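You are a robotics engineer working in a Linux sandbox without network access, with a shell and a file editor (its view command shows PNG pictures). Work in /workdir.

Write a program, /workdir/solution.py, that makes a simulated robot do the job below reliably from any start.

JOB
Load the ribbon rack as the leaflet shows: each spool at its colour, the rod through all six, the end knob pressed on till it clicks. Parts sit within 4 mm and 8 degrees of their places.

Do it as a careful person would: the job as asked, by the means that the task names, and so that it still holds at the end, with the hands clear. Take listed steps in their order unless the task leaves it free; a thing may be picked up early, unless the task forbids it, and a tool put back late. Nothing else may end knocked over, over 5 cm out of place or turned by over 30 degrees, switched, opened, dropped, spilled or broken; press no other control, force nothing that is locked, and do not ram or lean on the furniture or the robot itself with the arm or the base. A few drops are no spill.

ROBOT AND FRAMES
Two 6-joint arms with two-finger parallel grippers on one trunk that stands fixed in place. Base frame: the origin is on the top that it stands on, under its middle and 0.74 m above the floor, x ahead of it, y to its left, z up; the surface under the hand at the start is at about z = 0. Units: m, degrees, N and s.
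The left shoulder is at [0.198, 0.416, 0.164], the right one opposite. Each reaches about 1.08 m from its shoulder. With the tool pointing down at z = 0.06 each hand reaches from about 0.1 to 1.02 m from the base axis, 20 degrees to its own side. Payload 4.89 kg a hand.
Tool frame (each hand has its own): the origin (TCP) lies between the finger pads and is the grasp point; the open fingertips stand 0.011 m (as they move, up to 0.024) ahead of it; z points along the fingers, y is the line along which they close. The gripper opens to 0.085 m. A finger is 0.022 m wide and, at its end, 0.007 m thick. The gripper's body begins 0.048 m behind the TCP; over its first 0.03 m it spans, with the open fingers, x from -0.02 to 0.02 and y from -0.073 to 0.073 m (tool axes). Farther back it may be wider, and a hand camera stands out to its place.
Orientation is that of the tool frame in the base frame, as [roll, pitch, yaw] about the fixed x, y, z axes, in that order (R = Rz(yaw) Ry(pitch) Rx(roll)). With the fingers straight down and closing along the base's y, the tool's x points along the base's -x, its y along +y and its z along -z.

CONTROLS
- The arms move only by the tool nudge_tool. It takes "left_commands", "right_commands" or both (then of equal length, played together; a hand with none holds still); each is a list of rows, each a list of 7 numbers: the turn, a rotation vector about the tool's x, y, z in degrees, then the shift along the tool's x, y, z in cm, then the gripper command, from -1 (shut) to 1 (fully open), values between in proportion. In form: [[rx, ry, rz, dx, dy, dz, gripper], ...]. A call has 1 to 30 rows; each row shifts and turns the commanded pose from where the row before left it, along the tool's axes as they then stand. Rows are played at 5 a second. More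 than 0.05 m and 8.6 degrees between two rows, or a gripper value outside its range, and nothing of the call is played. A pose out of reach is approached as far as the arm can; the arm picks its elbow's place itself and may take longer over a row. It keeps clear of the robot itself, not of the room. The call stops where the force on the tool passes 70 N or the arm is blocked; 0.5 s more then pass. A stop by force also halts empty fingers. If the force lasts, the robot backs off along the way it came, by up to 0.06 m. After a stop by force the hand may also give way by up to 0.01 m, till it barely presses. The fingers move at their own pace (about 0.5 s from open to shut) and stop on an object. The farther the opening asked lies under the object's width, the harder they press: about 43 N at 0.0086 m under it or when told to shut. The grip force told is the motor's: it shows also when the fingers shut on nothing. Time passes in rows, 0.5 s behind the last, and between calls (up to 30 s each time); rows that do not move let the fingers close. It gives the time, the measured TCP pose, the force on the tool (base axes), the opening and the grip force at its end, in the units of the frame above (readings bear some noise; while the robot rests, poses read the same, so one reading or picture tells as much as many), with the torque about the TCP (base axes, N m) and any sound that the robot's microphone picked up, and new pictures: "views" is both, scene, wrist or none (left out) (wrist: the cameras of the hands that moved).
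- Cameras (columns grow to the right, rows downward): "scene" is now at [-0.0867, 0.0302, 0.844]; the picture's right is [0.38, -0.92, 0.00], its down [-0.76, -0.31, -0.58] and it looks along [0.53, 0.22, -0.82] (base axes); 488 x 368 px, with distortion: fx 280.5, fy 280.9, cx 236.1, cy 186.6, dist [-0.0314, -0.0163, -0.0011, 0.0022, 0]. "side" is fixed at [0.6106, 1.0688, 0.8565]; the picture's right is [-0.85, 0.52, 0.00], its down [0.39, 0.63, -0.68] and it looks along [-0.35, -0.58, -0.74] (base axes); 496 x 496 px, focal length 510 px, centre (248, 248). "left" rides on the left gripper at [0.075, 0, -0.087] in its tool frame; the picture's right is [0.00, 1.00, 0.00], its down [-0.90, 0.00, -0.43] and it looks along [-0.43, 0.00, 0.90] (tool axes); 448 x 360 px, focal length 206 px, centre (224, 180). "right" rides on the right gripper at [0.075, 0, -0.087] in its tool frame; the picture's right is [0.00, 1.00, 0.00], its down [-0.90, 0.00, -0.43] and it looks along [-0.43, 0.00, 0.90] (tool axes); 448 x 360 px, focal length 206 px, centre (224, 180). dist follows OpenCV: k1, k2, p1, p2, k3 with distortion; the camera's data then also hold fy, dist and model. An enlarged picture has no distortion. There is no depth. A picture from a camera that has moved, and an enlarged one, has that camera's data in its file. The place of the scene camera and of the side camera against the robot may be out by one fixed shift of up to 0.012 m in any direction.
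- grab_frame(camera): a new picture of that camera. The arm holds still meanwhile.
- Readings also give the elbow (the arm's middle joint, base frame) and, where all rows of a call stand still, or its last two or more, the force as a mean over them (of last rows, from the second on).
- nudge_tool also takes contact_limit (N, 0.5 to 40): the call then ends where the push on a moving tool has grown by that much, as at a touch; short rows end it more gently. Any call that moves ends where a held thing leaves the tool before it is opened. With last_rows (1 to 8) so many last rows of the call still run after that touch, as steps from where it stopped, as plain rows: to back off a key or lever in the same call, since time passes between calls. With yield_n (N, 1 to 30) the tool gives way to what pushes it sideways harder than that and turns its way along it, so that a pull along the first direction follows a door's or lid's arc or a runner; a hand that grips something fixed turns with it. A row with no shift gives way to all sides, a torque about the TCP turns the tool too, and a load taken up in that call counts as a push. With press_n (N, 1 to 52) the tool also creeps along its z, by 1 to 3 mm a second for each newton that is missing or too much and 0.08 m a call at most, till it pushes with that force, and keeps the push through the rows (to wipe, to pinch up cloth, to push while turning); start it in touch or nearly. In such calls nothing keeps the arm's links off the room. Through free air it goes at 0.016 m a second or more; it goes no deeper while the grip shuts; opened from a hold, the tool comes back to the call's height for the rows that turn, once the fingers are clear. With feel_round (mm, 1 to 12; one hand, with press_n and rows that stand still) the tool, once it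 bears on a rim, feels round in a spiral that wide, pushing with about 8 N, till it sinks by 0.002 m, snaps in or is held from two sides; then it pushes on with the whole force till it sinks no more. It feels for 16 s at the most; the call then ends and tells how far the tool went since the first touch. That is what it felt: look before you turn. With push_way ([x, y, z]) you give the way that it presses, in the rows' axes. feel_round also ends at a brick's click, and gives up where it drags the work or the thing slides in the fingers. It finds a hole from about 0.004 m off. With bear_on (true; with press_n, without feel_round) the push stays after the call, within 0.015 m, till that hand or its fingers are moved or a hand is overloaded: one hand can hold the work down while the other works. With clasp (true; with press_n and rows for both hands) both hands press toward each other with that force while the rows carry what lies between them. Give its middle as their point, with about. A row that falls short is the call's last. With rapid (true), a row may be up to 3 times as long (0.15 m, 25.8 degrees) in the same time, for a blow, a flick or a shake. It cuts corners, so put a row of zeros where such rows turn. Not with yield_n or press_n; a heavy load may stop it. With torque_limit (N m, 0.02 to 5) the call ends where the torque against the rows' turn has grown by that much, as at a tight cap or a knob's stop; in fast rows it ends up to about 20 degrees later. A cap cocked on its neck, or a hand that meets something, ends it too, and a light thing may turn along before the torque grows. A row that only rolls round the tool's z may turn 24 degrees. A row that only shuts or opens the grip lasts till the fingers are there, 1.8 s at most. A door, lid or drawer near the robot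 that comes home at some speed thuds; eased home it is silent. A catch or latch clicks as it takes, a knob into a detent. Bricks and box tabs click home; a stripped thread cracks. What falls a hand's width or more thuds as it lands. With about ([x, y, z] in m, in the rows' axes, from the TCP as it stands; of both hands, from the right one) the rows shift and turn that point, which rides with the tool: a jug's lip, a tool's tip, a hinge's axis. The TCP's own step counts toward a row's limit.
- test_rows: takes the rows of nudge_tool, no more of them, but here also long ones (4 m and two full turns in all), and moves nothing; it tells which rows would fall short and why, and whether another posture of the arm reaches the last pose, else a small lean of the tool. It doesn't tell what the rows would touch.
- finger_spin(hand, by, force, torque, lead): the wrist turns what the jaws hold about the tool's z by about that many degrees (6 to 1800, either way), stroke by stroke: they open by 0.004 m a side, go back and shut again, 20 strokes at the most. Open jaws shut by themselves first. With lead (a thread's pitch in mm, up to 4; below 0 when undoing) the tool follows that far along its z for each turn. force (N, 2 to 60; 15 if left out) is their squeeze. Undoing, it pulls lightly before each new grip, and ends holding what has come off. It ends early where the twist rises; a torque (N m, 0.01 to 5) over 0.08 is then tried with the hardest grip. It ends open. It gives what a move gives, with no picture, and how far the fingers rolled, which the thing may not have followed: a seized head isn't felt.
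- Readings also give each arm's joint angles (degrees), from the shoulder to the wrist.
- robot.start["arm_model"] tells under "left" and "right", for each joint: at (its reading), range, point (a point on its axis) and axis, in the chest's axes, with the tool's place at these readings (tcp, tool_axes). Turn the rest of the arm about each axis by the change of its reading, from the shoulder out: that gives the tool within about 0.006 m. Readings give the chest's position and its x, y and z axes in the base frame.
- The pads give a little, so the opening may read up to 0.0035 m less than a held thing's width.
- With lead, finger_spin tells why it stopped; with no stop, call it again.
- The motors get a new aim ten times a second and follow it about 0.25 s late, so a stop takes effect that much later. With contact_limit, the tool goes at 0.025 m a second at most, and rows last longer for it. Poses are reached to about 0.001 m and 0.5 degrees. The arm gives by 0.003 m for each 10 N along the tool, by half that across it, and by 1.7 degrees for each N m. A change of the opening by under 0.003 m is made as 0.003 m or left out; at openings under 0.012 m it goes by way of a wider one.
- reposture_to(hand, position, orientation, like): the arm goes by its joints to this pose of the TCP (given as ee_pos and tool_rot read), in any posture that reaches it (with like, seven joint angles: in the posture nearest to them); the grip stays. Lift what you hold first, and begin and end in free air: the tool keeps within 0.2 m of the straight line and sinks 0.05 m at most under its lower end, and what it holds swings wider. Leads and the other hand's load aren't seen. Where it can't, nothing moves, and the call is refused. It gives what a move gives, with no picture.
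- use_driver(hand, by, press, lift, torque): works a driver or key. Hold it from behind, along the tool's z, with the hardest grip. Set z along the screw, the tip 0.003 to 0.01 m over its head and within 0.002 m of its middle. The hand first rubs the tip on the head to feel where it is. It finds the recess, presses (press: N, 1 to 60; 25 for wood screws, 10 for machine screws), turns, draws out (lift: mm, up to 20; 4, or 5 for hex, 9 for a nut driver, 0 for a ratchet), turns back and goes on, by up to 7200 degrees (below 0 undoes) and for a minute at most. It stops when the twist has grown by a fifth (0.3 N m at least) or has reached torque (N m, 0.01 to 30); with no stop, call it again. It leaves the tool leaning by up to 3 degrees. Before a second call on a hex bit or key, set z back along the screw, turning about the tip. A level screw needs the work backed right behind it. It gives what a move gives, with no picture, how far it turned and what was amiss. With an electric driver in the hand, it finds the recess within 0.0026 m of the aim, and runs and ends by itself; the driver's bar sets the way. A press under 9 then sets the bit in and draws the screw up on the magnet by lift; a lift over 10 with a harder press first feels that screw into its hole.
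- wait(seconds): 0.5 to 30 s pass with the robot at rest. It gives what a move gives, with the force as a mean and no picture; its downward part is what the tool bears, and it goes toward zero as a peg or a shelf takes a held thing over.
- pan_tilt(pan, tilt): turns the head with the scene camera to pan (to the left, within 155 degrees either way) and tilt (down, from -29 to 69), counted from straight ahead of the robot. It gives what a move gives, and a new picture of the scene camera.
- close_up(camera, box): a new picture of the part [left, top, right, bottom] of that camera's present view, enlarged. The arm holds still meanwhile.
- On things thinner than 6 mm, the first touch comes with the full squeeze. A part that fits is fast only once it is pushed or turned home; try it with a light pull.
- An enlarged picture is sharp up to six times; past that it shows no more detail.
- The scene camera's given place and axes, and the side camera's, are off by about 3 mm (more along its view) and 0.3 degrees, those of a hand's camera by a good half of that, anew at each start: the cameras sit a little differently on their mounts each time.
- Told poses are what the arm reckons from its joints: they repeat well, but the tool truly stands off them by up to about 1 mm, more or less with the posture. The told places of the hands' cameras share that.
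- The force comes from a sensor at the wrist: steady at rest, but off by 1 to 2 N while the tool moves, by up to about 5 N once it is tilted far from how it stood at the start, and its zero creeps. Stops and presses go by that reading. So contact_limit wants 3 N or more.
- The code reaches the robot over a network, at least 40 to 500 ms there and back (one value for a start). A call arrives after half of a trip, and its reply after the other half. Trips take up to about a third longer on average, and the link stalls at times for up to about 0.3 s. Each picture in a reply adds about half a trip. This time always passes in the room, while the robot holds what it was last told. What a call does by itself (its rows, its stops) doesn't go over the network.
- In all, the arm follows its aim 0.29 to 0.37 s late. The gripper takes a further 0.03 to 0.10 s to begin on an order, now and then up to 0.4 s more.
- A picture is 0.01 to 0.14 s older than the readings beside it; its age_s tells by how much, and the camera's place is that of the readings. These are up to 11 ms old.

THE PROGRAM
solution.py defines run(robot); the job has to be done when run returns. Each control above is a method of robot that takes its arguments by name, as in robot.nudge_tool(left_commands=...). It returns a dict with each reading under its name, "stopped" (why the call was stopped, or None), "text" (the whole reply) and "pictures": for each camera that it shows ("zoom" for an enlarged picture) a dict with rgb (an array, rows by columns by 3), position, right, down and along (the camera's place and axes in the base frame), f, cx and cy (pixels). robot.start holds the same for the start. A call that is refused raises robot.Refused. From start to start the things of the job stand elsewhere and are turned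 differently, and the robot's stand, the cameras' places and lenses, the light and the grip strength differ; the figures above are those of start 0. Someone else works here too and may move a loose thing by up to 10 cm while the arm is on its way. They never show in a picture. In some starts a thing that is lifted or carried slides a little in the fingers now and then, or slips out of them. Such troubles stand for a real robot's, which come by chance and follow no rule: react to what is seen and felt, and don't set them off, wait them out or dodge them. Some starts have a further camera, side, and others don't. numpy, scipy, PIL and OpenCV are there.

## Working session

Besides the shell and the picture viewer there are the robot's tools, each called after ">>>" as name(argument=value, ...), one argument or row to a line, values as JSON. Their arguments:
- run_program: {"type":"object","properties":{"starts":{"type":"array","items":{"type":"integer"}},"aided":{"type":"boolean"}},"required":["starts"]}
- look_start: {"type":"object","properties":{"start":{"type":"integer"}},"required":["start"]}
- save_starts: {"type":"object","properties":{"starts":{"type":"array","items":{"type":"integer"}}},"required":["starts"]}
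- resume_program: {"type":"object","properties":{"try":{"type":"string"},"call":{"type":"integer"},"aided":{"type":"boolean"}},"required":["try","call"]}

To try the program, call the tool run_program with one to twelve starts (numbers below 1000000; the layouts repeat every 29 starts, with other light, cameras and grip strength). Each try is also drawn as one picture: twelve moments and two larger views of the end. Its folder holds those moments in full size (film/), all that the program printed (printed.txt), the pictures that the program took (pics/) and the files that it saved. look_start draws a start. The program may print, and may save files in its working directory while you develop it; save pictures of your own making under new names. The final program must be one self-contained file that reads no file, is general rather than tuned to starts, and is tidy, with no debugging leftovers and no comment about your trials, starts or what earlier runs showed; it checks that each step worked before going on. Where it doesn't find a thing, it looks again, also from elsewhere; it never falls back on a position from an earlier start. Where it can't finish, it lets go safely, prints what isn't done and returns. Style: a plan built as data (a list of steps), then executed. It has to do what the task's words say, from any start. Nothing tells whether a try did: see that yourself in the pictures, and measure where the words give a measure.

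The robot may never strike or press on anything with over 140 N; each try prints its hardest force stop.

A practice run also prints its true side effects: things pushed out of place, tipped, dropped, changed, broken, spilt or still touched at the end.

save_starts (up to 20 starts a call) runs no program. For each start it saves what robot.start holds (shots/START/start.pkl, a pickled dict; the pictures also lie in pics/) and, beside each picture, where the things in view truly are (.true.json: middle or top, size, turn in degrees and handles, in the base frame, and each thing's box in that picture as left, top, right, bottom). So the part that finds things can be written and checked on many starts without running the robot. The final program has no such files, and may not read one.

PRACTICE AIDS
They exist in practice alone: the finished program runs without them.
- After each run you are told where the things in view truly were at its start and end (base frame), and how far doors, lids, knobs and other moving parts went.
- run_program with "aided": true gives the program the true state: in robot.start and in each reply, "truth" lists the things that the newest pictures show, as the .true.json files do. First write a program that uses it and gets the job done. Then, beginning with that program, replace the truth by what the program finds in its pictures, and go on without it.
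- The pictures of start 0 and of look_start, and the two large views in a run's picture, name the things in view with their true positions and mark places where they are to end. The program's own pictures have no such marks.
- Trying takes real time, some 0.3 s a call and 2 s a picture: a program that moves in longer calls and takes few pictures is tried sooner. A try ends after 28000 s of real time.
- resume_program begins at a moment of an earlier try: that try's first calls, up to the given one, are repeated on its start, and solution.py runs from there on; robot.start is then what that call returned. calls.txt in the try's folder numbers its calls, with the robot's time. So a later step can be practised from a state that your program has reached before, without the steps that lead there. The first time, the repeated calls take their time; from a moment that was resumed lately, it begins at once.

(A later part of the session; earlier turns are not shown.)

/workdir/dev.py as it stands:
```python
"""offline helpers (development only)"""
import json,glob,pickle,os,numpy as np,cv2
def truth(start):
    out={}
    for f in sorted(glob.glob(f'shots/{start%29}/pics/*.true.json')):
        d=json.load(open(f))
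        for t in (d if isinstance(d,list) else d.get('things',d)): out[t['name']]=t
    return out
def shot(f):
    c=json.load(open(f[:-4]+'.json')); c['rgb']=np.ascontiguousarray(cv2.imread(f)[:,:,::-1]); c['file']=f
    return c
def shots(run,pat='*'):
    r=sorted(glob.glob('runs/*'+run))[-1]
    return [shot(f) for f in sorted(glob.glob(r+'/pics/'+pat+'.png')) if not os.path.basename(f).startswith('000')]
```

```bash
cd /workdir && cat src/h_hands.py; cat st.py; cat devwrap.py
```

```text
# ---------------------------------------------------------------- moving about, looking, taking and setting down

def around(pose, margin):
    """The x range and y range around a pose."""
    return tuple((middle - margin, middle + margin) for middle in place(pose)[:2])


def key_points(name, pose):
    """Points that a picture of the part has to hold."""
    if name == "rack":
        return apply(pose, [(SLOT_X[colour], DOT_Y, DOT_Z) for colour in COLOURS])
    return np.vstack([solid.skin(0.03) for solid in solids_of(name, pose)])


def above(point):
    """A cost for a camera's place that grows with its distance from the upright through the point."""
    return lambda camera: 20 * math.dist(camera[:2], point[:2])


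class Worker:
    """The robot at its table: what every step of the job is made of."""

    ARM_GAP, TOUCH = 0.04, 5.0

    def __init__(self, robot):
        self.body, self.table = Body(robot), Table()
        self.eyes, self.planner = Eyes(self.body), Planner(self.body, self.table)
        self.taken_at, self.way_out = {}, {}

    # Moving about.

    def travel(self, hand, goal, then=(), other_stays=False):
        """Take the hand to the goal, with the other arm clear of it there and at the poses that follow."""
        body, other = self.body, OTHER[hand]
        needed = body.outline(hand, np.array([goal, *then])).reshape(-1, 4)
        if not other_stays and room_between(needed, body.standing(other)) < self.ARM_GAP:
            self.park(other, needed)
        legs = body.route(hand, goal, self.table.solids(), body.standing(other))
        if legs is None and not other_stays:
            self.park(other, np.vstack([needed, body.standing(hand)]))
            legs = body.route(hand, goal, self.table.solids(), body.standing(other))
        if legs is None:
            raise Trouble(f"the {hand} hand finds no free way")
        body.follow(hand, legs)

    def park(self, hand, needed):
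        """Take the arm up and away from the balls that mark the room needed."""
        body, arm = self.body, self.body.arms[hand]
        now, solids = arm.joints(body.aim[hand]), self.table.solids()
        joints = np.array([(pan, lift, elbow, lift + elbow, 90, np.clip(now[5], -120, 120))
                           for pan in range(-105, 31, 15) for lift, elbow in ((0, 88), (-25, 105), (-15, 70))], float)
        poses = arm.poses(joints)
        gaps = np.array([room_between(balls, needed) for balls in body.outline(hand, poses)])
        merits = np.minimum(gaps, 0.2) - np.abs(joints - now).max(1) / 1500
        for i in np.argsort(-merits)[:8]:
            legs = body.route(hand, poses[i], solids, body.standing(OTHER[hand])) if gaps[i] > 0.01 else None
            if legs is not None:
                return body.follow(hand, legs)
        raise Trouble(f"the {hand} arm cannot get out of the way")

    def rise(self, hand, height):
        self.body.slide(hand, raised(self.body.aim[hand], height), 0.02)

    def approach(self, hand, goal):
        """Go straight to the goal, where nothing should be touched."""
        if self.body.feel(hand, goal, self.TOUCH):
            raise Trouble(f"the {hand} hand touched something on its way in")
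        self.body.expect_free(hand, None)

    def settle(self, hand, goal, tolerance=0.4 * MM, point=(0, 0, 0)):
        """Trim the aim until this point of the tool frame reads as standing where the goal has it."""
        for _ in range(3):
            miss = apply(goal, point) - apply(self.body.pose(hand), point)
            if np.linalg.norm(miss) < tolerance:
                return
            self.approach(hand, moved(self.body.aim[hand], 0.7 * miss))

    def way_to(self, hand, goal, direction):
        """How far the hand still is from the goal along a direction."""
        return (place(goal) - place(self.body.pose(hand))) @ direction

    # Looking.

    def face(self, points, reach, other_stays=False, **options):
        """Bring a camera to where it sees the points. Returns its hand."""
        body, middle = self.body, (points.min(0) + points.max(0)) / 2
        if other_stays:
            options["others"] = body.standing(OTHER[options["hands"][0]])
        hand, pose = self.planner.view(middle, reach, **options)
        width = min(0.15, np.linalg.norm(points - middle, axis=1).max())
        sight = line((*middle, width), (*apply(pose, CAMERA_PLACE), 0.03), 6)
        if not other_stays and room_between(sight, body.standing(OTHER[hand])) < 0:
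            self.park(OTHER[hand], np.vstack([sight, body.outline(hand, pose[None])[0]]))
        self.travel(hand, pose, other_stays=other_stays)
        return hand

    def look(self, points, reach, **options):
        """An enlarged picture of the points from a place chosen for it."""
        return self.eyes.close(self.face(points, reach, **options), points)

    def locate(self, name, pictures, area):
        table = self.table
        if name == "rack":
            return find_rack(pictures, area)
        if name == "rod":
            return find_rod(pictures, area)
        has_head = name == "knob" and ("rod" in table.loose or "rod" in table.fitted)
        heads = [place(table.pose("rod") @ ROD_HEAD)] if has_head else []
        return find_round(name, pictures, area, table.floor, heads, table.loose.get(name))

    def measure(self, hand, name):
        """Look at a loose part from where the hand stands. Returns how far it lies from where it was thought."""
        before = self.table.pose(name)
        middle = before @ shift(z=-ROD_LENGTH / 2) if name == "rod" else before
        pose = self.locate(name, [self.eyes.close(hand, key_points(name, before))], around(middle, 0.012))
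        if pose is None:
            pose = self.locate(name, [self.eyes.wide(hand)], around(middle, 0.12))
        if pose is None:
            raise Trouble(f"the {title(name)} is not where it was")
        if name in COLOURS or name == "knob":
            sign = math.copysign(1, axis(pose) @ axis(before)) if name in COLOURS else 1
            spin = before[:3, 0] if abs(axis(pose) @ before[:3, 0]) < 0.9 else None
            pose = frame(place(pose), sign * axis(pose), spin)
        self.table.loose[name] = pose
        return np.linalg.norm(key_points(name, pose) - key_points(name, before), axis=1).max()

    def inspect(self, name, reach=0.22, **options):
        """Bring a camera over a loose part and measure it."""
        for _ in range(3):
            hand = self.face(key_points(name, self.table.pose(name)), reach, **options)
            if self.measure(hand, name) < 0.012:
                return
        raise Trouble(f"the {title(name)} does not stay in place")

    def refit_rack(self, pictures, dots=3):
        """Measure the rack in pictures that show at least so many of its dots. Returns how far it had moved."""
        before = self.table.pose("rack")
        freedom = (5 * MM, 5 * MM, 0.5 * MM * (len(pictures) > 1), 0, 0, 3)
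        pose, found, _ = fit(pictures, shapes_of("rack"), raised(before, BOARD_TOP - before[2, 3]), freedom, 6 * MM)
        if np.sum(np.greater(found, 0.6)) < dots:
            raise Trouble("the rack is not where it was")
        self.table.loose["rack"] = pose
        return np.linalg.norm(key_points("rack", pose) - key_points("rack", before), axis=1).max()

    def refit_held(self, hand, picture):
        """Measure how a spool or the knob lies in the fingers."""
        tool, (name, held) = self.body.pose(hand), self.body.held[hand]
        pose, found, _ = fit([picture], shapes_of(name), tool @ held, (3 * MM, 0.5 * MM, 2 * MM, 0, 4, 0.5),
                             WIDTH[name] / 5, tool[:3, :3])
        if max(found) < 0.6:
            raise Trouble(f"the {title(name)} does not lie in the fingers as it was taken")
        self.body.hold(hand, name, inverse(tool) @ pose)

    # Taking and setting down.

    def take(self, hand, name, grip, look=True):
        """Grip a part at the planned pose. Returns False if the part has been moved and a new plan is due."""
        body, grip = self.body, inverse(self.table.pose(name)) @ grip
        body.set_opening(hand, OPENING[name])
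        planned = self.table.pose(name) @ grip
        self.travel(hand, raised(planned, Planner.HOVER), [planned])
        if look and self.measure(hand, name) > 6 * MM:
            return False
        goal = self.table.pose(name) @ grip
        self.approach(hand, raised(goal, 0.06))
        self.approach(hand, goal)
        self.settle(hand, goal, 0.8 * MM)
        self.shut(hand, name)
        self.taken_at[hand] = body.aim[hand]
        body.hold(hand, name, inverse(body.pose(hand)) @ self.table.loose.pop(name))
        return True

    def shut(self, hand, name):
        reached = self.body.set_opening(hand, 0.0)
        if not -3.5 * MM < reached - WIDTH[name] < 2 * MM:
            raise Trouble(f"the {hand} fingers shut to {reached / MM:.0f} mm, not to {WIDTH[name] / MM:.0f} mm")

    def release(self, hand, opening):
        """Open the fingers. Returns the pose of what they held."""
        pose = self.body.pose(hand) @ self.body.held[hand][1]
        self.body.forget(hand)
        self.body.set_opening(hand, opening)
        return pose

    def set_down(self, hand, goal, slack=0.012):
        """Lower the held part until it bears, within `slack` of the goal's height, let go of it and rise."""
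        body, (name, _) = self.body, self.body.held[hand]
        self.travel(hand, raised(goal, 0.025), [goal, raised(goal, Planner.HOVER)])
        if not body.feel(hand, raised(goal, 8 * MM), 4.0):
            body.feel(hand, raised(goal, -8 * MM), 4.0, 2 * MM)
        if self.way_to(hand, goal, -UP) > slack:
            raise Trouble(f"something lies where the {title(name)} was to stand")
        self.table.loose[name] = self.release(hand, OPENING[name])
        body.slide(hand, raised(body.aim[hand], 0.015), 5 * MM)
        self.rise(hand, Planner.HOVER - 0.015)

    def let_go(self):
        """Back each hand out of the work, raise it and put back what it still holds."""
        body = self.body
        body.call("wait", seconds=1.0)
        body.check_grips()
        for hand in HANDS:
            if not body.held[hand] and body.asked[hand] == 0 and body.opening(hand) > 2 * MM:
                body.set_opening(hand, min(body.opening(hand) + 0.016, FULL_OPENING))
            if hand in self.way_out and body.feel(hand, self.way_out.pop(hand), 20.0) and body.held[hand]:
                self.release(hand, OPENING[body.held[hand][0]])
            body.feel(hand, raised(body.aim[hand], np.clip(0.2 - body.aim[hand][2, 3], 0, 0.07)), 15.0)
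        for hand in HANDS:
            with contextlib.suppress(Trouble):
                if body.held[hand]:
                    self.set_down(hand, self.taken_at[hand], np.inf)
            if body.held[hand]:
                body.feel(hand, raised(body.aim[hand], -body.aim[hand][2, 3]), 4.0)
                self.release(hand, OPENING[body.held[hand][0]])
                self.rise(hand, Planner.HOVER)

    def withdraw(self):
        """Take both hands high and away from the board."""
        body = self.body
        middle = (0.4, 0.0, 0.0) if self.table.board is None else place(self.table.board)
        for hand in HANDS:
            self.park(hand, np.vstack([body.standing(OTHER[hand]), (*middle, 0.15)]))
            if not body.held[hand]:
                body.set_opening(hand, FULL_OPENING)
"""load a saved state offline: from st import *; job = load('014_start35', 258)"""
import glob, pickle, numpy as np
src = "".join(open(f).read() for f in sorted(glob.glob('/workdir/src/*.py')))
exec(compile(src, "solution_src", "exec"), globals())
from dev import shot, shots, truth
np.set_printoptions(precision=4, suppress=True, linewidth=160)
def load(run, call):
    st = pickle.load(open(f'/workdir/runs/{run}/state_{call:03d}.pkl', 'rb'))
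    class Fake: pass
    fake = Fake(); fake.start = dict(st["start"], pictures={h: dict(p, rgb=np.zeros((360, 448, 3))) for h, p in st["pics"].items()})
    job = Job(fake); b = job.body
    b.asked, b.aim = st["asked"], st["aim"]
    b.reading = dict(b.reading)
    for h in HANDS:
        b.reading[h + "_ee_pos"] = place(b.aim[h]); b.reading[h + "_tool_rot"] = Rotation.from_matrix(b.aim[h][:3, :3]).as_euler("xyz", degrees=True)
        b.reading[h + "_grip_width"] = WIDTH[st["held"][h][0]] if st["held"][h] else b.asked[h]
        if st["held"][h]: b.hold(h, *st["held"][h])
    job.table.__dict__.update(st["table"]); job.eyes.mount = st["mount"]; job.taken_at = st["taken_at"]; job.way_out = st["way_out"]
    return job


# ======== development logging (not part of the final file)
import time as _time, traceback as _tb
_LOG = []
def _log(*a):
    with open("log.txt", "a") as f: print(*a, file=f)
def _pp(p):
    return "None" if p is None else f"{np.round(place(p) * 1000, 1).tolist()} z{np.round(axis(p), 3).tolist()} yaw {yaw_of(p):.1f}"
_N = [0]; _TRUTH = {}
_call = Body.call
def _logged_call(self, control, **k):
    _N[0] += 1
    r = _call(self, control, **k)
    for t in r.get("truth") or []:
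        if isinstance(t, dict): _TRUTH[t["name"]] = t
    hs = [h for h in HANDS if h + "_commands" in k]
    opts = {a: b for a, b in k.items() if not a.endswith("_commands")}
    txt = " ".join(f"{h} x{len(k[h + '_commands'])} at {np.round(place(self.pose(h)) * 1000, 1).tolist()} miss {np.round((place(self.pose(h)) - place(self.aim[h])) * 1000, 1).tolist()} {np.linalg.norm(rotation_between(self.pose(h), self.aim[h])):.2f}deg F {np.round(self.force(h), 1).tolist()} w {self.opening(h) * 1000:.1f}" for h in hs)
    extra = [l for l in r["text"].split("\n") if any(w in l.lower() for w in ("sound", "click", "thud", "heard", "short"))]
    _log(f"  #{_N[0]} t={r.get('clock')} {'' if control == 'nudge_tool' else control} {str(opts).replace('contact_limit', 'cl') if opts else ''} {txt} {('STOP ' + ('touch' if 'changed by as much' in r['stopped'] else r['stopped'])) if r.get('stopped') else ''} {extra or ''}")
    return r
Body.call = _logged_call
_fit = fit
_DEPTH = [0]
def fit(pictures, shapes, guess, *a, **k):
    r = _fit(pictures, shapes, guess, *a, **k)
    if not _DEPTH[0]:
        _log(f"    fit {_pp(r[0])} moved {np.round((place(r[0]) - place(guess)) * 1000, 1).tolist()} found {[round(float(v), 2) for v in r[1]] if len(r[1]) < 9 else round(float(np.mean(r[1])), 2)}" + (f" mount {np.round(place(r[2]) * 1000, 2).tolist()} {np.round(rotation_between(np.eye(4), r[2]), 2).tolist()}" if "mount_freedom" in k else ""))
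    return r
_locate = Worker.locate
def _logged_locate(self, name, pictures, area):
    _DEPTH[0] += 1
    try: r = _locate(self, name, pictures, area)
    finally: _DEPTH[0] -= 1
    t = _TRUTH.get({"rack": "ribbon rack", "rod": "spool rod", "knob": "rod end knob"}.get(name, name + " ribbon spool"))
    e = ""
    if t and r is not None:
        c = r @ {"rack": shift(0, -0.0055, 0.031), "rod": shift(z=-ROD_LENGTH / 2)}.get(name, np.eye(4))
        e = f"ERR {np.round((place(c) - t['centre']) * 1000, 1).tolist()} true yaw {t['yaw']} tilt {t['tilt']}"
    _log(f"    locate {name}: {_pp(r)} {e}")
    return r
Worker.locate = _logged_locate
_tinit = Trouble.__init__
def _logged_trouble(self, *a):
    _log("!! TROUBLE", *a); _tinit(self, *a)
Trouble.__init__ = _logged_trouble
import pickle as _pickle, base64 as _b64, zlib as _zlib
def _save(job, what):
    b = job.body
    st = dict(what=what, table=job.table.__dict__, mount=job.eyes.mount, asked=b.asked, held=b.held, taken_at=job.taken_at, way_out=job.way_out, checked=job.eyes.checked, aim=b.aim, n=_N[0],
              start={k: v for k, v in _START[0].items() if k not in ("truth", "pictures", "text")},
              pics={h: {k: v for k, v in _START[0]["pictures"][h].items() if k != "rgb"} for h in HANDS})
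    with open(f"state_{_N[0]:03d}.pkl", "wb") as f: _pickle.dump(st, f)
_START = [None]; _RESUME = None
_jinit = Job.__init__
def _job_init(self, robot):
    if _RESUME is None:
        _START[0] = robot.start
        return _jinit(self, robot)
    st = _pickle.loads(_zlib.decompress(_b64.b64decode(_RESUME)))
    class Fake: pass
    fake = Fake(); fake.start = _START[0] = dict(st["start"], pictures={h: dict(p, rgb=np.zeros((360, 448, 3))) for h, p in st["pics"].items()})
    _jinit(self, fake)
    b = self.body; b.robot = robot; b.asked, b.aim = st["asked"], st["aim"]
    self.table.__dict__.update(st["table"]); self.eyes.mount = st["mount"]; _N[0] = st["n"]
    for h, v in st["held"].items():
        if v: b.hold(h, *v)
    self.taken_at, self.way_out, self.eyes.checked = st["taken_at"], st["way_out"], st["checked"]
    b.call("wait", seconds=0.5)
    _SKIP[0] = st["what"]
Job.__init__ = _job_init
def _wrap_step(what, step):
    def f(job, *a):
        if _SKIP[0] not in (None, what): return
        _SKIP[0] = None
        _log(f"== {what} (call {_N[0]}, cpu {_time.process_time():.0f})"); _JOB[0] = job
        _save(job, what)
        return step(job, *a)
    return f
_JOB = [None]
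_SKIP = [None]
PLAN = [Step(w, _wrap_step(w, s), a) for w, s, a in PLAN]
RETREAT = [Step(w, _wrap_step(w, s), a) for w, s, a in RETREAT]
```

```bash
cd /workdir && sed -n '/find the parts/,$p' runs/015_start74/log.txt | cut -c1-220 | head -70; diff <(sed -n '/^def find_round/,/return best$/p' runs/014_start44/solution.py 2>/dev/null) <(sed -n '/^def find_round/,/return best$/p' src/e_finders.py); ls runs/014_start44 | head -30
```

```text
== find the parts (call 29, cpu 2)
  #30 t=66.0   right x14 at [498.9, -164.0, 360.9] miss [-1.4, -0.8, 0.1] 0.28deg F [-0.3, 0.1, 0.2] w 85.3  
  #31 t=69.1   left x11 at [386.6, 370.5, 227.0] miss [-0.1, -0.3, -0.5] 0.37deg F [0.2, 0.1, 0.2] w 85.3  
  #32 t=None close_up {'camera': 'left', 'box': [127, 44, 325, 203]}   
    fit [376.3, 359.3, 9.0] z[0.0, 0.0, 1.0] yaw -19.6 moved [0.1, 0.5, 0.0] found [1.0, 1.0, 1.0, 1.0, 1.0, 1.0]
    fit [300.4, 386.3, 50.6] z[0.942, -0.336, 0.0] yaw -19.6 moved [0.0, 0.0, 0.0] found [0.0]
    fit [330.8, 375.5, 50.6] z[0.942, -0.336, 0.0] yaw -19.7 moved [0.0, -0.0, -0.0] found [0.01]
    fit [361.1, 364.7, 50.6] z[0.942, -0.336, 0.0] yaw -19.6 moved [0.0, 0.0, 0.0] found [0.0]
    fit [391.4, 353.9, 50.6] z[0.942, -0.336, 0.0] yaw -19.6 moved [0.0, 0.0, 0.0] found [0.0]
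    fit [421.7, 343.1, 50.6] z[0.942, -0.336, 0.0] yaw -19.6 moved [0.0, 0.0, 0.0] found [0.0]
    fit [452.1, 332.2, 50.6] z[0.942, -0.336, 0.0] yaw -19.6 moved [0.0, 0.0, 0.0] found [0.0]
  #33 t=73.3   left x15 at [316.8, 137.3, 352.8] miss [-0.9, -0.2, -0.4] 0.25deg F [0.2, 0.5, -0.3] w 85.3  
  #34 t=None close_up {'camera': 'left', 'box': [67, 0, 358, 234]}   
!! TROUBLE no hand has room to look
    locate rod: [439.9, 250.9, 30.0] z[0.023, 1.0, 0.0] yaw 88.7 ERR [0.0, 1.4, -0.0] true yaw 179.0 tilt 90
    locate knob: None 
    locate red: [197.4, -10.5, 22.1] z[-0.006, -0.018, -1.0] yaw -0.0 ERR [-0.6, 0.5, 0.1] true yaw 8.0 tilt 0
    locate orange: None 
    locate yellow: [171.6, 168.8, 13.5] z[0.139, -0.01, -0.99] yaw 0.0 ERR [-2.4, 1.8, -5.5] true yaw -62.0 tilt 12
    locate green: None 
    locate blue: None 
    locate purple: None 
  #35 t=77.0   left x8 at [370.2, 285.7, 557.1] miss [-0.9, -0.4, -0.4] 0.25deg F [0.3, 0.1, -0.5] w 85.3  
  #36 t=80.0   right x11 at [252.0, 31.6, 345.0] miss [-1.0, -0.4, 0.2] 0.10deg F [-0.3, 0.1, -1.5] w 85.3  
  #37 t=None close_up {'camera': 'right', 'box': [97, 19, 349, 221]}   
!! TROUBLE no hand has room to look
    locate knob: None 
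    locate orange: None 
    locate green: None 
    locate blue: None 
    locate purple: None 
  #38 t=83.7   right x10 at [499.6, -163.7, 361.0] miss [-0.7, -0.5, 0.2] 0.46deg F [0.0, -0.3, 0.0] w 85.3  
  #39 t=86.5   left x10 at [323.9, 199.7, 352.4] miss [-0.1, -0.5, -0.8] 0.32deg F [0.0, 0.4, 0.0] w 85.3  
  #40 t=None grab_frame {'camera': 'left'}   
!! TROUBLE no hand has room to look
    locate knob: [469.2, 547.4, 20.0] z[0.0, -0.0, -1.0] yaw 0.0 ERR [0.2, 2.4, 0.0] true yaw 95.0 tilt 0
    locate orange: [371.8, 486.3, 22.1] z[-0.003, -0.001, -1.0] yaw -0.0 ERR [0.8, 3.3, 0.1] true yaw -164.0 tilt 0
    locate green: None 
    locate blue: [336.4, 622.5, 39.5] z[-0.272, -0.568, -0.777] yaw 59.8 ERR [-6.6, -34.5, 17.5] true yaw 146.0 tilt 0
    locate purple: [274.7, 515.4, 22.0] z[-0.007, -0.019, -1.0] yaw -0.0 ERR [0.7, 3.4, 0.0] true yaw -96.0 tilt 0
  #41 t=91.7   left x17 at [322.5, -56.7, 352.4] miss [-1.5, -0.5, -0.8] 0.25deg F [0.2, 0.3, -0.3] w 85.3  
  #42 t=None grab_frame {'camera': 'left'}   
!! TROUBLE no hand has room to look
    locate green: None 
!! TROUBLE the green spool is not to be seen
== let go (call 42, cpu 5)
  #43 t=93.7 wait {'seconds': 1.0}   
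  #44 t=94.7  {'cl': 15.0} left x1 at [322.9, -56.8, 352.4] miss [-1.1, -0.6, -0.8] 0.20deg F [0.1, 0.2, -0.5] w 85.3  
  #45 t=95.8  {'cl': 15.0} right x1 at [499.4, -163.8, 361.2] miss [-0.9, -0.6, 0.4] 0.30deg F [0.1, 0.2, 0.0] w 85.3  
== take the hands clear (call 45, cpu 5)
  #46 t=98.0   left x7 at [257.6, 150.9, 374.8] miss [-0.8, 0.1, -0.6] 0.33deg F [0.4, 0.6, 0.2] w 85.3  
== find the board (call 46, cpu 5)
== find the rack (call 46, cpu 5)
  #47 t=99.4   left x3 at [317.8, 137.0, 352.2] miss [0.1, -0.5, -1.0] 0.10deg F [-0.4, 0.4, -0.4] w 85.3  
  #48 t=None close_up {'camera': 'left', 'box': [68, 0, 358, 233]}   
!! TROUBLE no hand has room to look
    locate rack: [377.2, 360.1, 9.0] z[0.0, 0.0, 1.0] yaw -19.6 ERR [0.4, 2.9, 0.0] true yaw -20.0 tilt 0
== check the left camera (call 48, cpu 5)
== check the right camera (call 48, cpu 5)
== find the parts (call 48, cpu 5)
  #49 t=103.1   left x12 at [363.2, 274.5, 208.5] miss [-0.0, -0.2, -0.8] 0.25deg F [-0.8, 0.2, -0.4] w 85.3  
  #50 t=None close_up {'camera': 'left', 'box': [124, 47, 318, 203]}   
    fit [376.3, 359.3, 9.0] z[0.0, 0.0, 1.0] yaw -19.6 moved [-0.9, -0.8, 0.0] found [1.0, 1.0, 1.0, 1.0, 1.0, 1.0]
    fit [300.5, 386.3, 50.6] z[0.942, -0.336, 0.0] yaw -19.6 moved [0.0, 0.0, 0.0] found [0.0]
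    fit [330.8, 375.5, 50.6] z[0.942, -0.336, 0.0] yaw -19.6 moved [-0.0, 0.0, 0.0] found [0.0]
    fit [361.2, 364.7, 50.6] z[0.942, -0.336, 0.0] yaw -19.6 moved [0.0, 0.0, 0.0] found [0.0]
    fit [391.5, 353.9, 50.6] z[0.942, -0.336, 0.0] yaw -19.6 moved [0.0, 0.0, 0.0] found [0.0]
    fit [421.8, 343.1, 50.6] z[0.942, -0.336, 0.0] yaw -19.6 moved [0.0, 0.0, 0.0] found [0.0]
    fit [452.2, 332.3, 50.6] z[0.942, -0.336, 0.0] yaw -19.6 moved [0.0, 0.0, 0.0] found [0.0]
  #51 t=106.7   left x12 at [317.0, 136.8, 352.7] miss [-0.7, -0.7, -0.5] 0.22deg F [0.1, 0.6, -0.6] w 85.3  
2c2
<     """The pose of a spool or of the knob, away from the taken points, or None.
---
>     """The pose of a spool or of the knob, in line with none of the taken points, or None.
30c30,34
<     best, best_score = None, 0.6
---
>     def is_taken(centre):
>         return any(np.linalg.norm(np.cross(unit(centre - camera), point - camera)) < 1.2 * radius
>                    for point in taken for camera in (place(picture.pose) for picture in pictures))
> 
>     best, best_score, enough = None, 0.6, 0.65 if name == "knob" else 0.8
32c36
<         for guess, freedom in guesses() if best_score < 0.8 else ():
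---
>         for guess, freedom in guesses() if best_score < enough else ():
35c39
<             if score > best_score and all(math.dist(place(pose), point) > 0.02 for point in taken):
---
>             if score > best_score and not is_taken(place(pose)):
calls.txt
film
film.png
log.txt
pics
printed.txt
solution.py
state_000.pkl
state_005.pkl
state_009.pkl
state_019.pkl
state_032.pkl
state_039.pkl
state_054.pkl
state_084.pkl
state_115.pkl
state_147.pkl
state_179.pkl
state_213.pkl
state_245.pkl
state_247.pkl
state_273.pkl
state_288.pkl
state_325.pkl
state_328.pkl
```

```bash
cd /workdir && cat src/b_arm.py src/c_body.py
```

```text
# ---------------------------------------------------------------- the arms

def fingertip(opening):
    """How far the fingertips stand ahead of the TCP at this opening."""
    return math.sqrt(0.0575 ** 2 - (opening / 2 - 0.0055) ** 2) - 0.033


def finger_balls(opening):
    """Points on both fingers and their links, in the tool frame."""
    tip, inner = fingertip(opening), opening / 2
    pad = [(inner + out, tip - back) for back, thick in ((0, 7 * MM), (0.009, 8 * MM), (0.018, 0.01), (0.028, 0.013))
           for out in (0, thick)]
    links = [(inner + out, tip - back) for out, back in ((0, 0.038), (0.015, 0.036), (0.03, 0.042), (0.031, 0.054))]
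    knuckle = max(inner + 0.031, 0.064)
    links += [(links[-1][0] + (knuckle - links[-1][0]) * s, links[-1][1] + (-0.1 - links[-1][1]) * s)
              for s in (0.25, 0.5, 0.75, 1)]
    points = [(x, side * y, z) for outline, half in ((pad, FINGER_HALF), (links, 0.015))
              for y, z in outline for x in (-half, 0, half) for side in (-1, 1)]
    return as_balls(points)


PALM_BALLS = np.vstack([
    as_balls([(x, y, -0.05) for x in (-0.018, 0, 0.018) for y in (-0.03, -0.015, 0, 0.015, 0.03)], 3 * MM),
    as_balls(circle(0.031, -0.087, 12), 0.01),
    [(0, 0, -0.115, 0.043), (0.08, 0, -0.098, 0.024), (0.055, 0, -0.11, 0.015), (-0.042, 0, -0.098, 0.028)]])


class Arm:
    """The kinematics and the body of one arm; the left arm is the mirror image of the right one."""

    UPPER, FORE, OFFSET, WRIST, TOOL = 0.425, 0.392, 0.134, 0.1, 0.242
    LOW = np.array([-160, -85, 20, -55, 22, -170])
    HIGH = np.array([160, 100, 161, 262, 158, 170])

    def __init__(self, hand, start):
        self.mirror = np.array([1.0, -1.0 if hand == "left" else 1.0, 1.0])
        self.base = np.array(start["arm_model"][hand]["point"][0]) + start["chest position"]
        self.column = as_balls([self.base - UP * drop for drop in (-0.01, 0.04, 0.09, 0.14)], 0.072)

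    def joints(self, poses):
        """The joint angles that reach the poses; not a number where one is out of reach."""
        x, z = poses[..., :3, 0] * self.mirror, axis(poses) * self.mirror
        wrist = (place(poses) - self.base) * self.mirror - self.TOOL * z
        with np.errstate(invalid="ignore"):
            pan = (np.arctan2(wrist[..., 1], wrist[..., 0])
                   - np.arcsin(self.OFFSET / np.hypot(wrist[..., 0], wrist[..., 1])))
            ahead, aside = self._headings(pan)
            pitch = np.arctan2(-z[..., 2], (z * ahead).sum(-1))
            out = (wrist * ahead).sum(-1) - self.WRIST * np.sin(pitch)
            high = wrist[..., 2] - self.WRIST * np.cos(pitch)
            elbow = np.arccos((out ** 2 + high ** 2 - self.UPPER ** 2 - self.FORE ** 2) / (2 * self.UPPER * self.FORE))
        lift = np.arctan2(out, high) - np.arctan2(self.FORE * np.sin(elbow), self.UPPER + self.FORE * np.cos(elbow))
        back = -self._pointing(ahead, pitch)
        roll = np.arctan2((x * np.cross(z, back)).sum(-1), (x * back).sum(-1))
        swing = np.arccos(np.clip((z * aside).sum(-1), -1, 1))
        return np.degrees(np.stack([pan, lift, elbow, lift + elbow + np.pi / 2 - pitch, swing, roll], -1))

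    def slack(self, joints):
        """How many degrees the joints stay inside their ranges."""
        return np.nan_to_num(np.minimum(joints - self.LOW, self.HIGH - joints).min(-1), nan=-1.0)

    def poses(self, joints):
        _, _, _, link, wrist, z = self._chain(joints)
        roll = np.radians(joints[..., 5:])
        x = (-link * np.cos(roll) - np.cross(z, link) * np.sin(roll)) * self.mirror
        poses = np.tile(np.eye(4), joints.shape[:-1] + (1, 1))
        poses[..., :3, 3] = (wrist + self.TOOL * z) * self.mirror + self.base
        z = z * self.mirror
        poses[..., :3, :3] = np.stack([x, np.cross(z, x), z], -1)
        return poses

    def balls(self, joints):
        """Balls that enclose the upper arm, the forearm and the wrist."""
        aside, elbow, end, link, wrist, z = self._chain(joints)
        bend = end + self.OFFSET * aside

        def along(*rods):
            parts = [as_balls((a + (b - a) * s) * self.mirror + self.base, radius)
                     for a, b, radius, count in rods for s in np.linspace(0, 1, count)]
            return np.stack(parts, -2)

        return (along((0.06 * aside, 0.155 * aside, 0.064, 3), (0.138 * aside, elbow + 0.138 * aside, 0.058, 9)),
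                along((elbow, elbow + 0.15 * aside, 0.062, 3), (elbow, end, 0.048, 9)),
                along((end, bend, 0.047, 4), (bend - 0.015 * link, wrist, 0.047, 3),
                      (wrist - 0.015 * z, wrist + 0.1 * z, 0.046, 4)))

    def _chain(self, joints):
        pan, lift, elbow, bend, swing, _ = np.moveaxis(np.radians(joints), -1, 0)
        ahead, aside = self._headings(pan)
        pitch = lift + elbow + np.pi / 2 - bend
        middle = self.UPPER * self._pointing(ahead, lift)
        end = middle + self.FORE * self._pointing(ahead, lift + elbow)
        link = self._pointing(ahead, pitch)
        z = np.sin(swing)[..., None] * self._pointing(ahead, pitch + np.pi / 2) + np.cos(swing)[..., None] * aside
        return aside, middle, end, link, end + self.OFFSET * aside + self.WRIST * link, z

    @staticmethod
    def _headings(pan):
        cos, sin, zero = np.cos(pan), np.sin(pan), np.zeros_like(pan)
        return np.stack([cos, sin, zero], -1), np.stack([-sin, cos, zero], -1)

    @staticmethod
    def _pointing(ahead, from_upright):
        return np.sin(from_upright)[..., None] * ahead + np.cos(from_upright)[..., None] * UP


class Body:
    """Both arms as the robot reports them: what they have room for, and their moves."""

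    ROW_STEP, ROW_SWING, ROW_JOINT = 0.04, 8.0, 10.0
    TRAVEL_ROOM, LINK_MARGIN = 0.012, 8 * MM

    def __init__(self, robot):
        self.robot = robot
        self.reading = robot.start
        self.arms = {hand: Arm(hand, robot.start) for hand in HANDS}
        self.aim = {hand: self.pose(hand) for hand in HANDS}
        self.asked = {hand: FULL_OPENING for hand in HANDS}
        self.held = {hand: None for hand in HANDS}
        self.load = {hand: None for hand in HANDS}
        self.clicked = False

    # What the robot tells.

    def pose(self, hand):
        pose = shift(*self.reading[hand + "_ee_pos"])
        pose[:3, :3] = Rotation.from_euler("xyz", self.reading[hand + "_tool_rot"], degrees=True).as_matrix()
        return pose

    def opening(self, hand):
        return self.reading[hand + "_grip_width"]

    def force(self, hand):
        return np.array(self.reading[hand + "_ft_force"])

    def call(self, control, **arguments):
        try:
            reply = getattr(self.robot, control)(**arguments)
        except self.robot.Refused as refusal:
            raise Trouble(f"{control} was refused: {refusal}") from None
        if "left_ee_pos" in reply:
            self.reading = reply
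        self.clicked |= bool(re.search(r"heard:.*(snap|click)", reply["text"]))
        return reply

    def hold(self, hand, name, pose):
        """Note that the hand holds a part at this pose in its tool frame."""
        self.held[hand], self.load[hand] = (name, pose), balls_of(name, pose)

    def forget(self, hand):
        self.held[hand] = self.load[hand] = None

    def check_grips(self):
        for hand in HANDS:
            name, _ = self.held[hand] or (None, None)
            if name and self.opening(hand) < 4 * MM:
                self.forget(hand)
                raise Trouble(f"the {title(name)} has slipped out of the fingers")

    # Room.

    def outline(self, hand, poses, opening=FULL_OPENING):
        """The balls of the whole arm and hand at each pose."""
        links = self.arms[hand].balls(self.arms[hand].joints(poses))
        return np.concatenate([*links, carried(poses, np.vstack([PALM_BALLS, finger_balls(opening)]))], 1)

    def standing(self, hand):
        """The balls of the arm and its load as they stand now."""
        poses = self.aim[hand][None]
        parts = [self.outline(hand, poses, self.opening(hand))[0], self.arms[hand].column]
        if self.load[hand] is not None:
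            parts.append(carried(poses, self.load[hand])[0])
        return np.vstack(parts)

    def room(self, hand, poses, solids, opening=FULL_OPENING, load=None, others=None):
        """The least clearance of arm, hand and load at each pose; negative where it cannot be taken.

        `others` are the balls of the other arm; left out, only its fixed column counts.
        The links feel no touch, so they keep a margin from the solids.
        """
        arm, poses = self.arms[hand], np.reshape(poses, (-1, 4, 4))
        joints = arm.joints(poses)
        reached = np.flatnonzero(arm.slack(joints) > 0)
        room = np.full(len(poses), -1.0)
        others = self.arms[OTHER[hand]].column if others is None else others
        tool = np.vstack([PALM_BALLS, finger_balls(opening)] + ([] if load is None else [load]))
        for chunk in np.array_split(reached, math.ceil(len(reached) / 150)) if len(reached) else ():
            upper, fore, wrist = arm.balls(joints[chunk])
            held = carried(poses[chunk], tool)
            end = np.concatenate([wrist, held], 1)
            moving = np.concatenate([upper, fore, end], 1)
            links = np.concatenate([upper, fore, wrist], 1) + [0, 0, 0, self.LINK_MARGIN]
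            room[chunk] = np.min([room_around(np.concatenate([links, held], 1), solids), room_between(moving, others),
                                  room_between(end, arm.column), room_between(end, upper),
                                  room_between(held, fore)], 0)
        return room

    def strain(self, hand, poses):
        """A cost that grows as the arm nears a joint's end or has to reach far."""
        arm = self.arms[hand]
        joints = arm.joints(poses)
        cost = np.exp(-arm.slack(joints) / 8) + np.exp((40 - joints[..., 2]) / 25) * 0.5
        return np.nan_to_num(cost, nan=9.0)

    # Routes through free air.

    def route(self, hand, goal, solids, others=None):
        """Legs of closely spaced poses that lead to the goal with room to spare, or None."""
        arm, start = self.arms[hand], self.aim[hand]

        def room(poses):
            return self.room(hand, poses, solids, self.opening(hand), self.load[hand], others)

        def swing(a, b):
            first, last = arm.joints(a), arm.joints(b)
            count = math.ceil(np.nan_to_num(np.abs(last - first).max()) / 1.5) + 2
            return arm.poses(np.linspace(first, last, count)[1:])

        def glide(a, b):
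            poses = swing(a, b)
            poses[:, :3, 3] = np.linspace(place(a), place(b), len(poses) + 1)[1:]
            return poses

        def at_height(pose, z):
            return raised(pose, z - pose[2, 3])

        def ways():
            yield from ([way(start, goal)] for way in (glide, swing))
            tops = max(start[2, 3], goal[2, 3]) + np.array([0, 0.03, 0.07, 0.15, 0.3])
            for top, way in itertools.product(tops, (glide, swing)):
                a, b = at_height(start, top), at_height(goal, top)
                yield [straight(start, a), way(a, b), straight(b, goal)]
            random = np.random.default_rng(0)
            for spread in np.linspace(8, 45, 150):
                a, b = (raised(pose, random.uniform(0, 0.15)) for pose in (start, goal))
                via = arm.poses((arm.joints(a) + arm.joints(b)) / 2 + random.normal(0, spread, 6))
                if np.isfinite(via).all() and room(via)[0] > self.TRAVEL_ROOM:
                    yield [straight(start, a), swing(a, via), swing(via, b), straight(b, goal)]

        here, there = room([start, goal])
        if there <= 0:
            return None
        needed = min(self.TRAVEL_ROOM, here, there) - MM
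        for legs in ways():
            poses = np.concatenate([start[None], *legs])
            smooth = np.abs(np.diff(arm.joints(poses), axis=0)).max() < self.ROW_JOINT
            if smooth and room(poses[::4]).min() > needed and room(poses).min() > needed:
                return legs
        return None

    def follow(self, hand, legs):
        """Play a route, with a short rest at each corner."""
        arm, waypoints = self.arms[hand], []
        last = self.aim[hand]
        for leg in legs:
            if len(leg) == 1 and distance(last, leg[0]) < 0.1 * MM and np.allclose(last, leg[0], atol=1e-3):
                continue
            for pose, following in zip(leg, leg[1:]):
                if (distance(last, following) > self.ROW_STEP
                        or np.linalg.norm(rotation_between(last, following)) > self.ROW_SWING
                        or np.abs(arm.joints(following) - arm.joints(last)).max() > self.ROW_JOINT):
                    waypoints.append(pose)
                    last = pose
            last = leg[-1]
            waypoints += [last, last]
        if waypoints:
            self.expect_free(hand, self.play({hand: waypoints[:-1]}))

    # Moves.

    def play(self, waypoints, **options):
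        """Send each hand through its waypoints, one a row. Returns why the robot stopped, or None."""
        count = max(len(poses) for poses in waypoints.values())
        for first in range(0, count, 30):
            rows = {}
            for hand, poses in waypoints.items():
                rows[hand + "_commands"] = [self._row(hand, poses[min(i, len(poses) - 1)])
                                            for i in range(first, min(count, first + 30))]
            try:
                stopped = self.call("nudge_tool", **rows, **options)["stopped"]
            except Trouble:
                self.aim.update({hand: self.pose(hand) for hand in waypoints})
                raise
            if stopped:
                self.aim.update({hand: self.pose(hand) for hand in waypoints})
            self.check_grips()
            if stopped:
                return stopped
        return None

    def _row(self, hand, pose):
        last, self.aim[hand] = self.aim[hand], pose
        step = last[:3, :3].T @ (place(pose) - place(last))
        grip = 2 * self.asked[hand] / FULL_OPENING - 1
        return [float(v) for v in (*rotation_between(last, pose), *step * 100, grip)]

    def expect_free(self, hand, stopped):
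        """Raise unless the hand has come to its aim unhindered."""
        if stopped:
            raise Trouble(f"the {hand} hand was stopped on its way: {stopped}")
        pose = self.pose(hand)
        if distance(pose, self.aim[hand]) > 5 * MM or np.linalg.norm(rotation_between(pose, self.aim[hand])) > 2.5:
            self.aim[hand] = pose
            raise Trouble(f"the {hand} hand fell short of its aim")

    def slide(self, hand, goal, step=0.025):
        """A straight move through free air."""
        self.expect_free(hand, self.play({hand: straight(self.aim[hand], goal, step, self.ROW_SWING)}))

    def feel(self, hand, goal, limit, step=5 * MM):
        """A slow straight move that ends at a touch, with the aim left on its line. Returns whether it touched."""
        start = self.aim[hand]
        stopped = self.play({hand: straight(start, goal, step)}, contact_limit=limit)
        if stopped and "force" not in stopped:
            raise Trouble(f"the {hand} hand was stopped on its way: {stopped}")
        if stopped and "line" in stopped:
            path = straight(start, goal, 0.1 * MM)
            self.aim[hand] = path[np.argmin(np.linalg.norm(place(path) - place(self.pose(hand)), axis=1))]
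        return bool(stopped)

    def set_opening(self, hand, opening):
        """Open or shut the fingers and return the opening that they reach."""
        if opening != self.asked[hand]:
            self.asked[hand] = opening
            self.play({hand: [self.aim[hand]]})
        return self.opening(hand)
```

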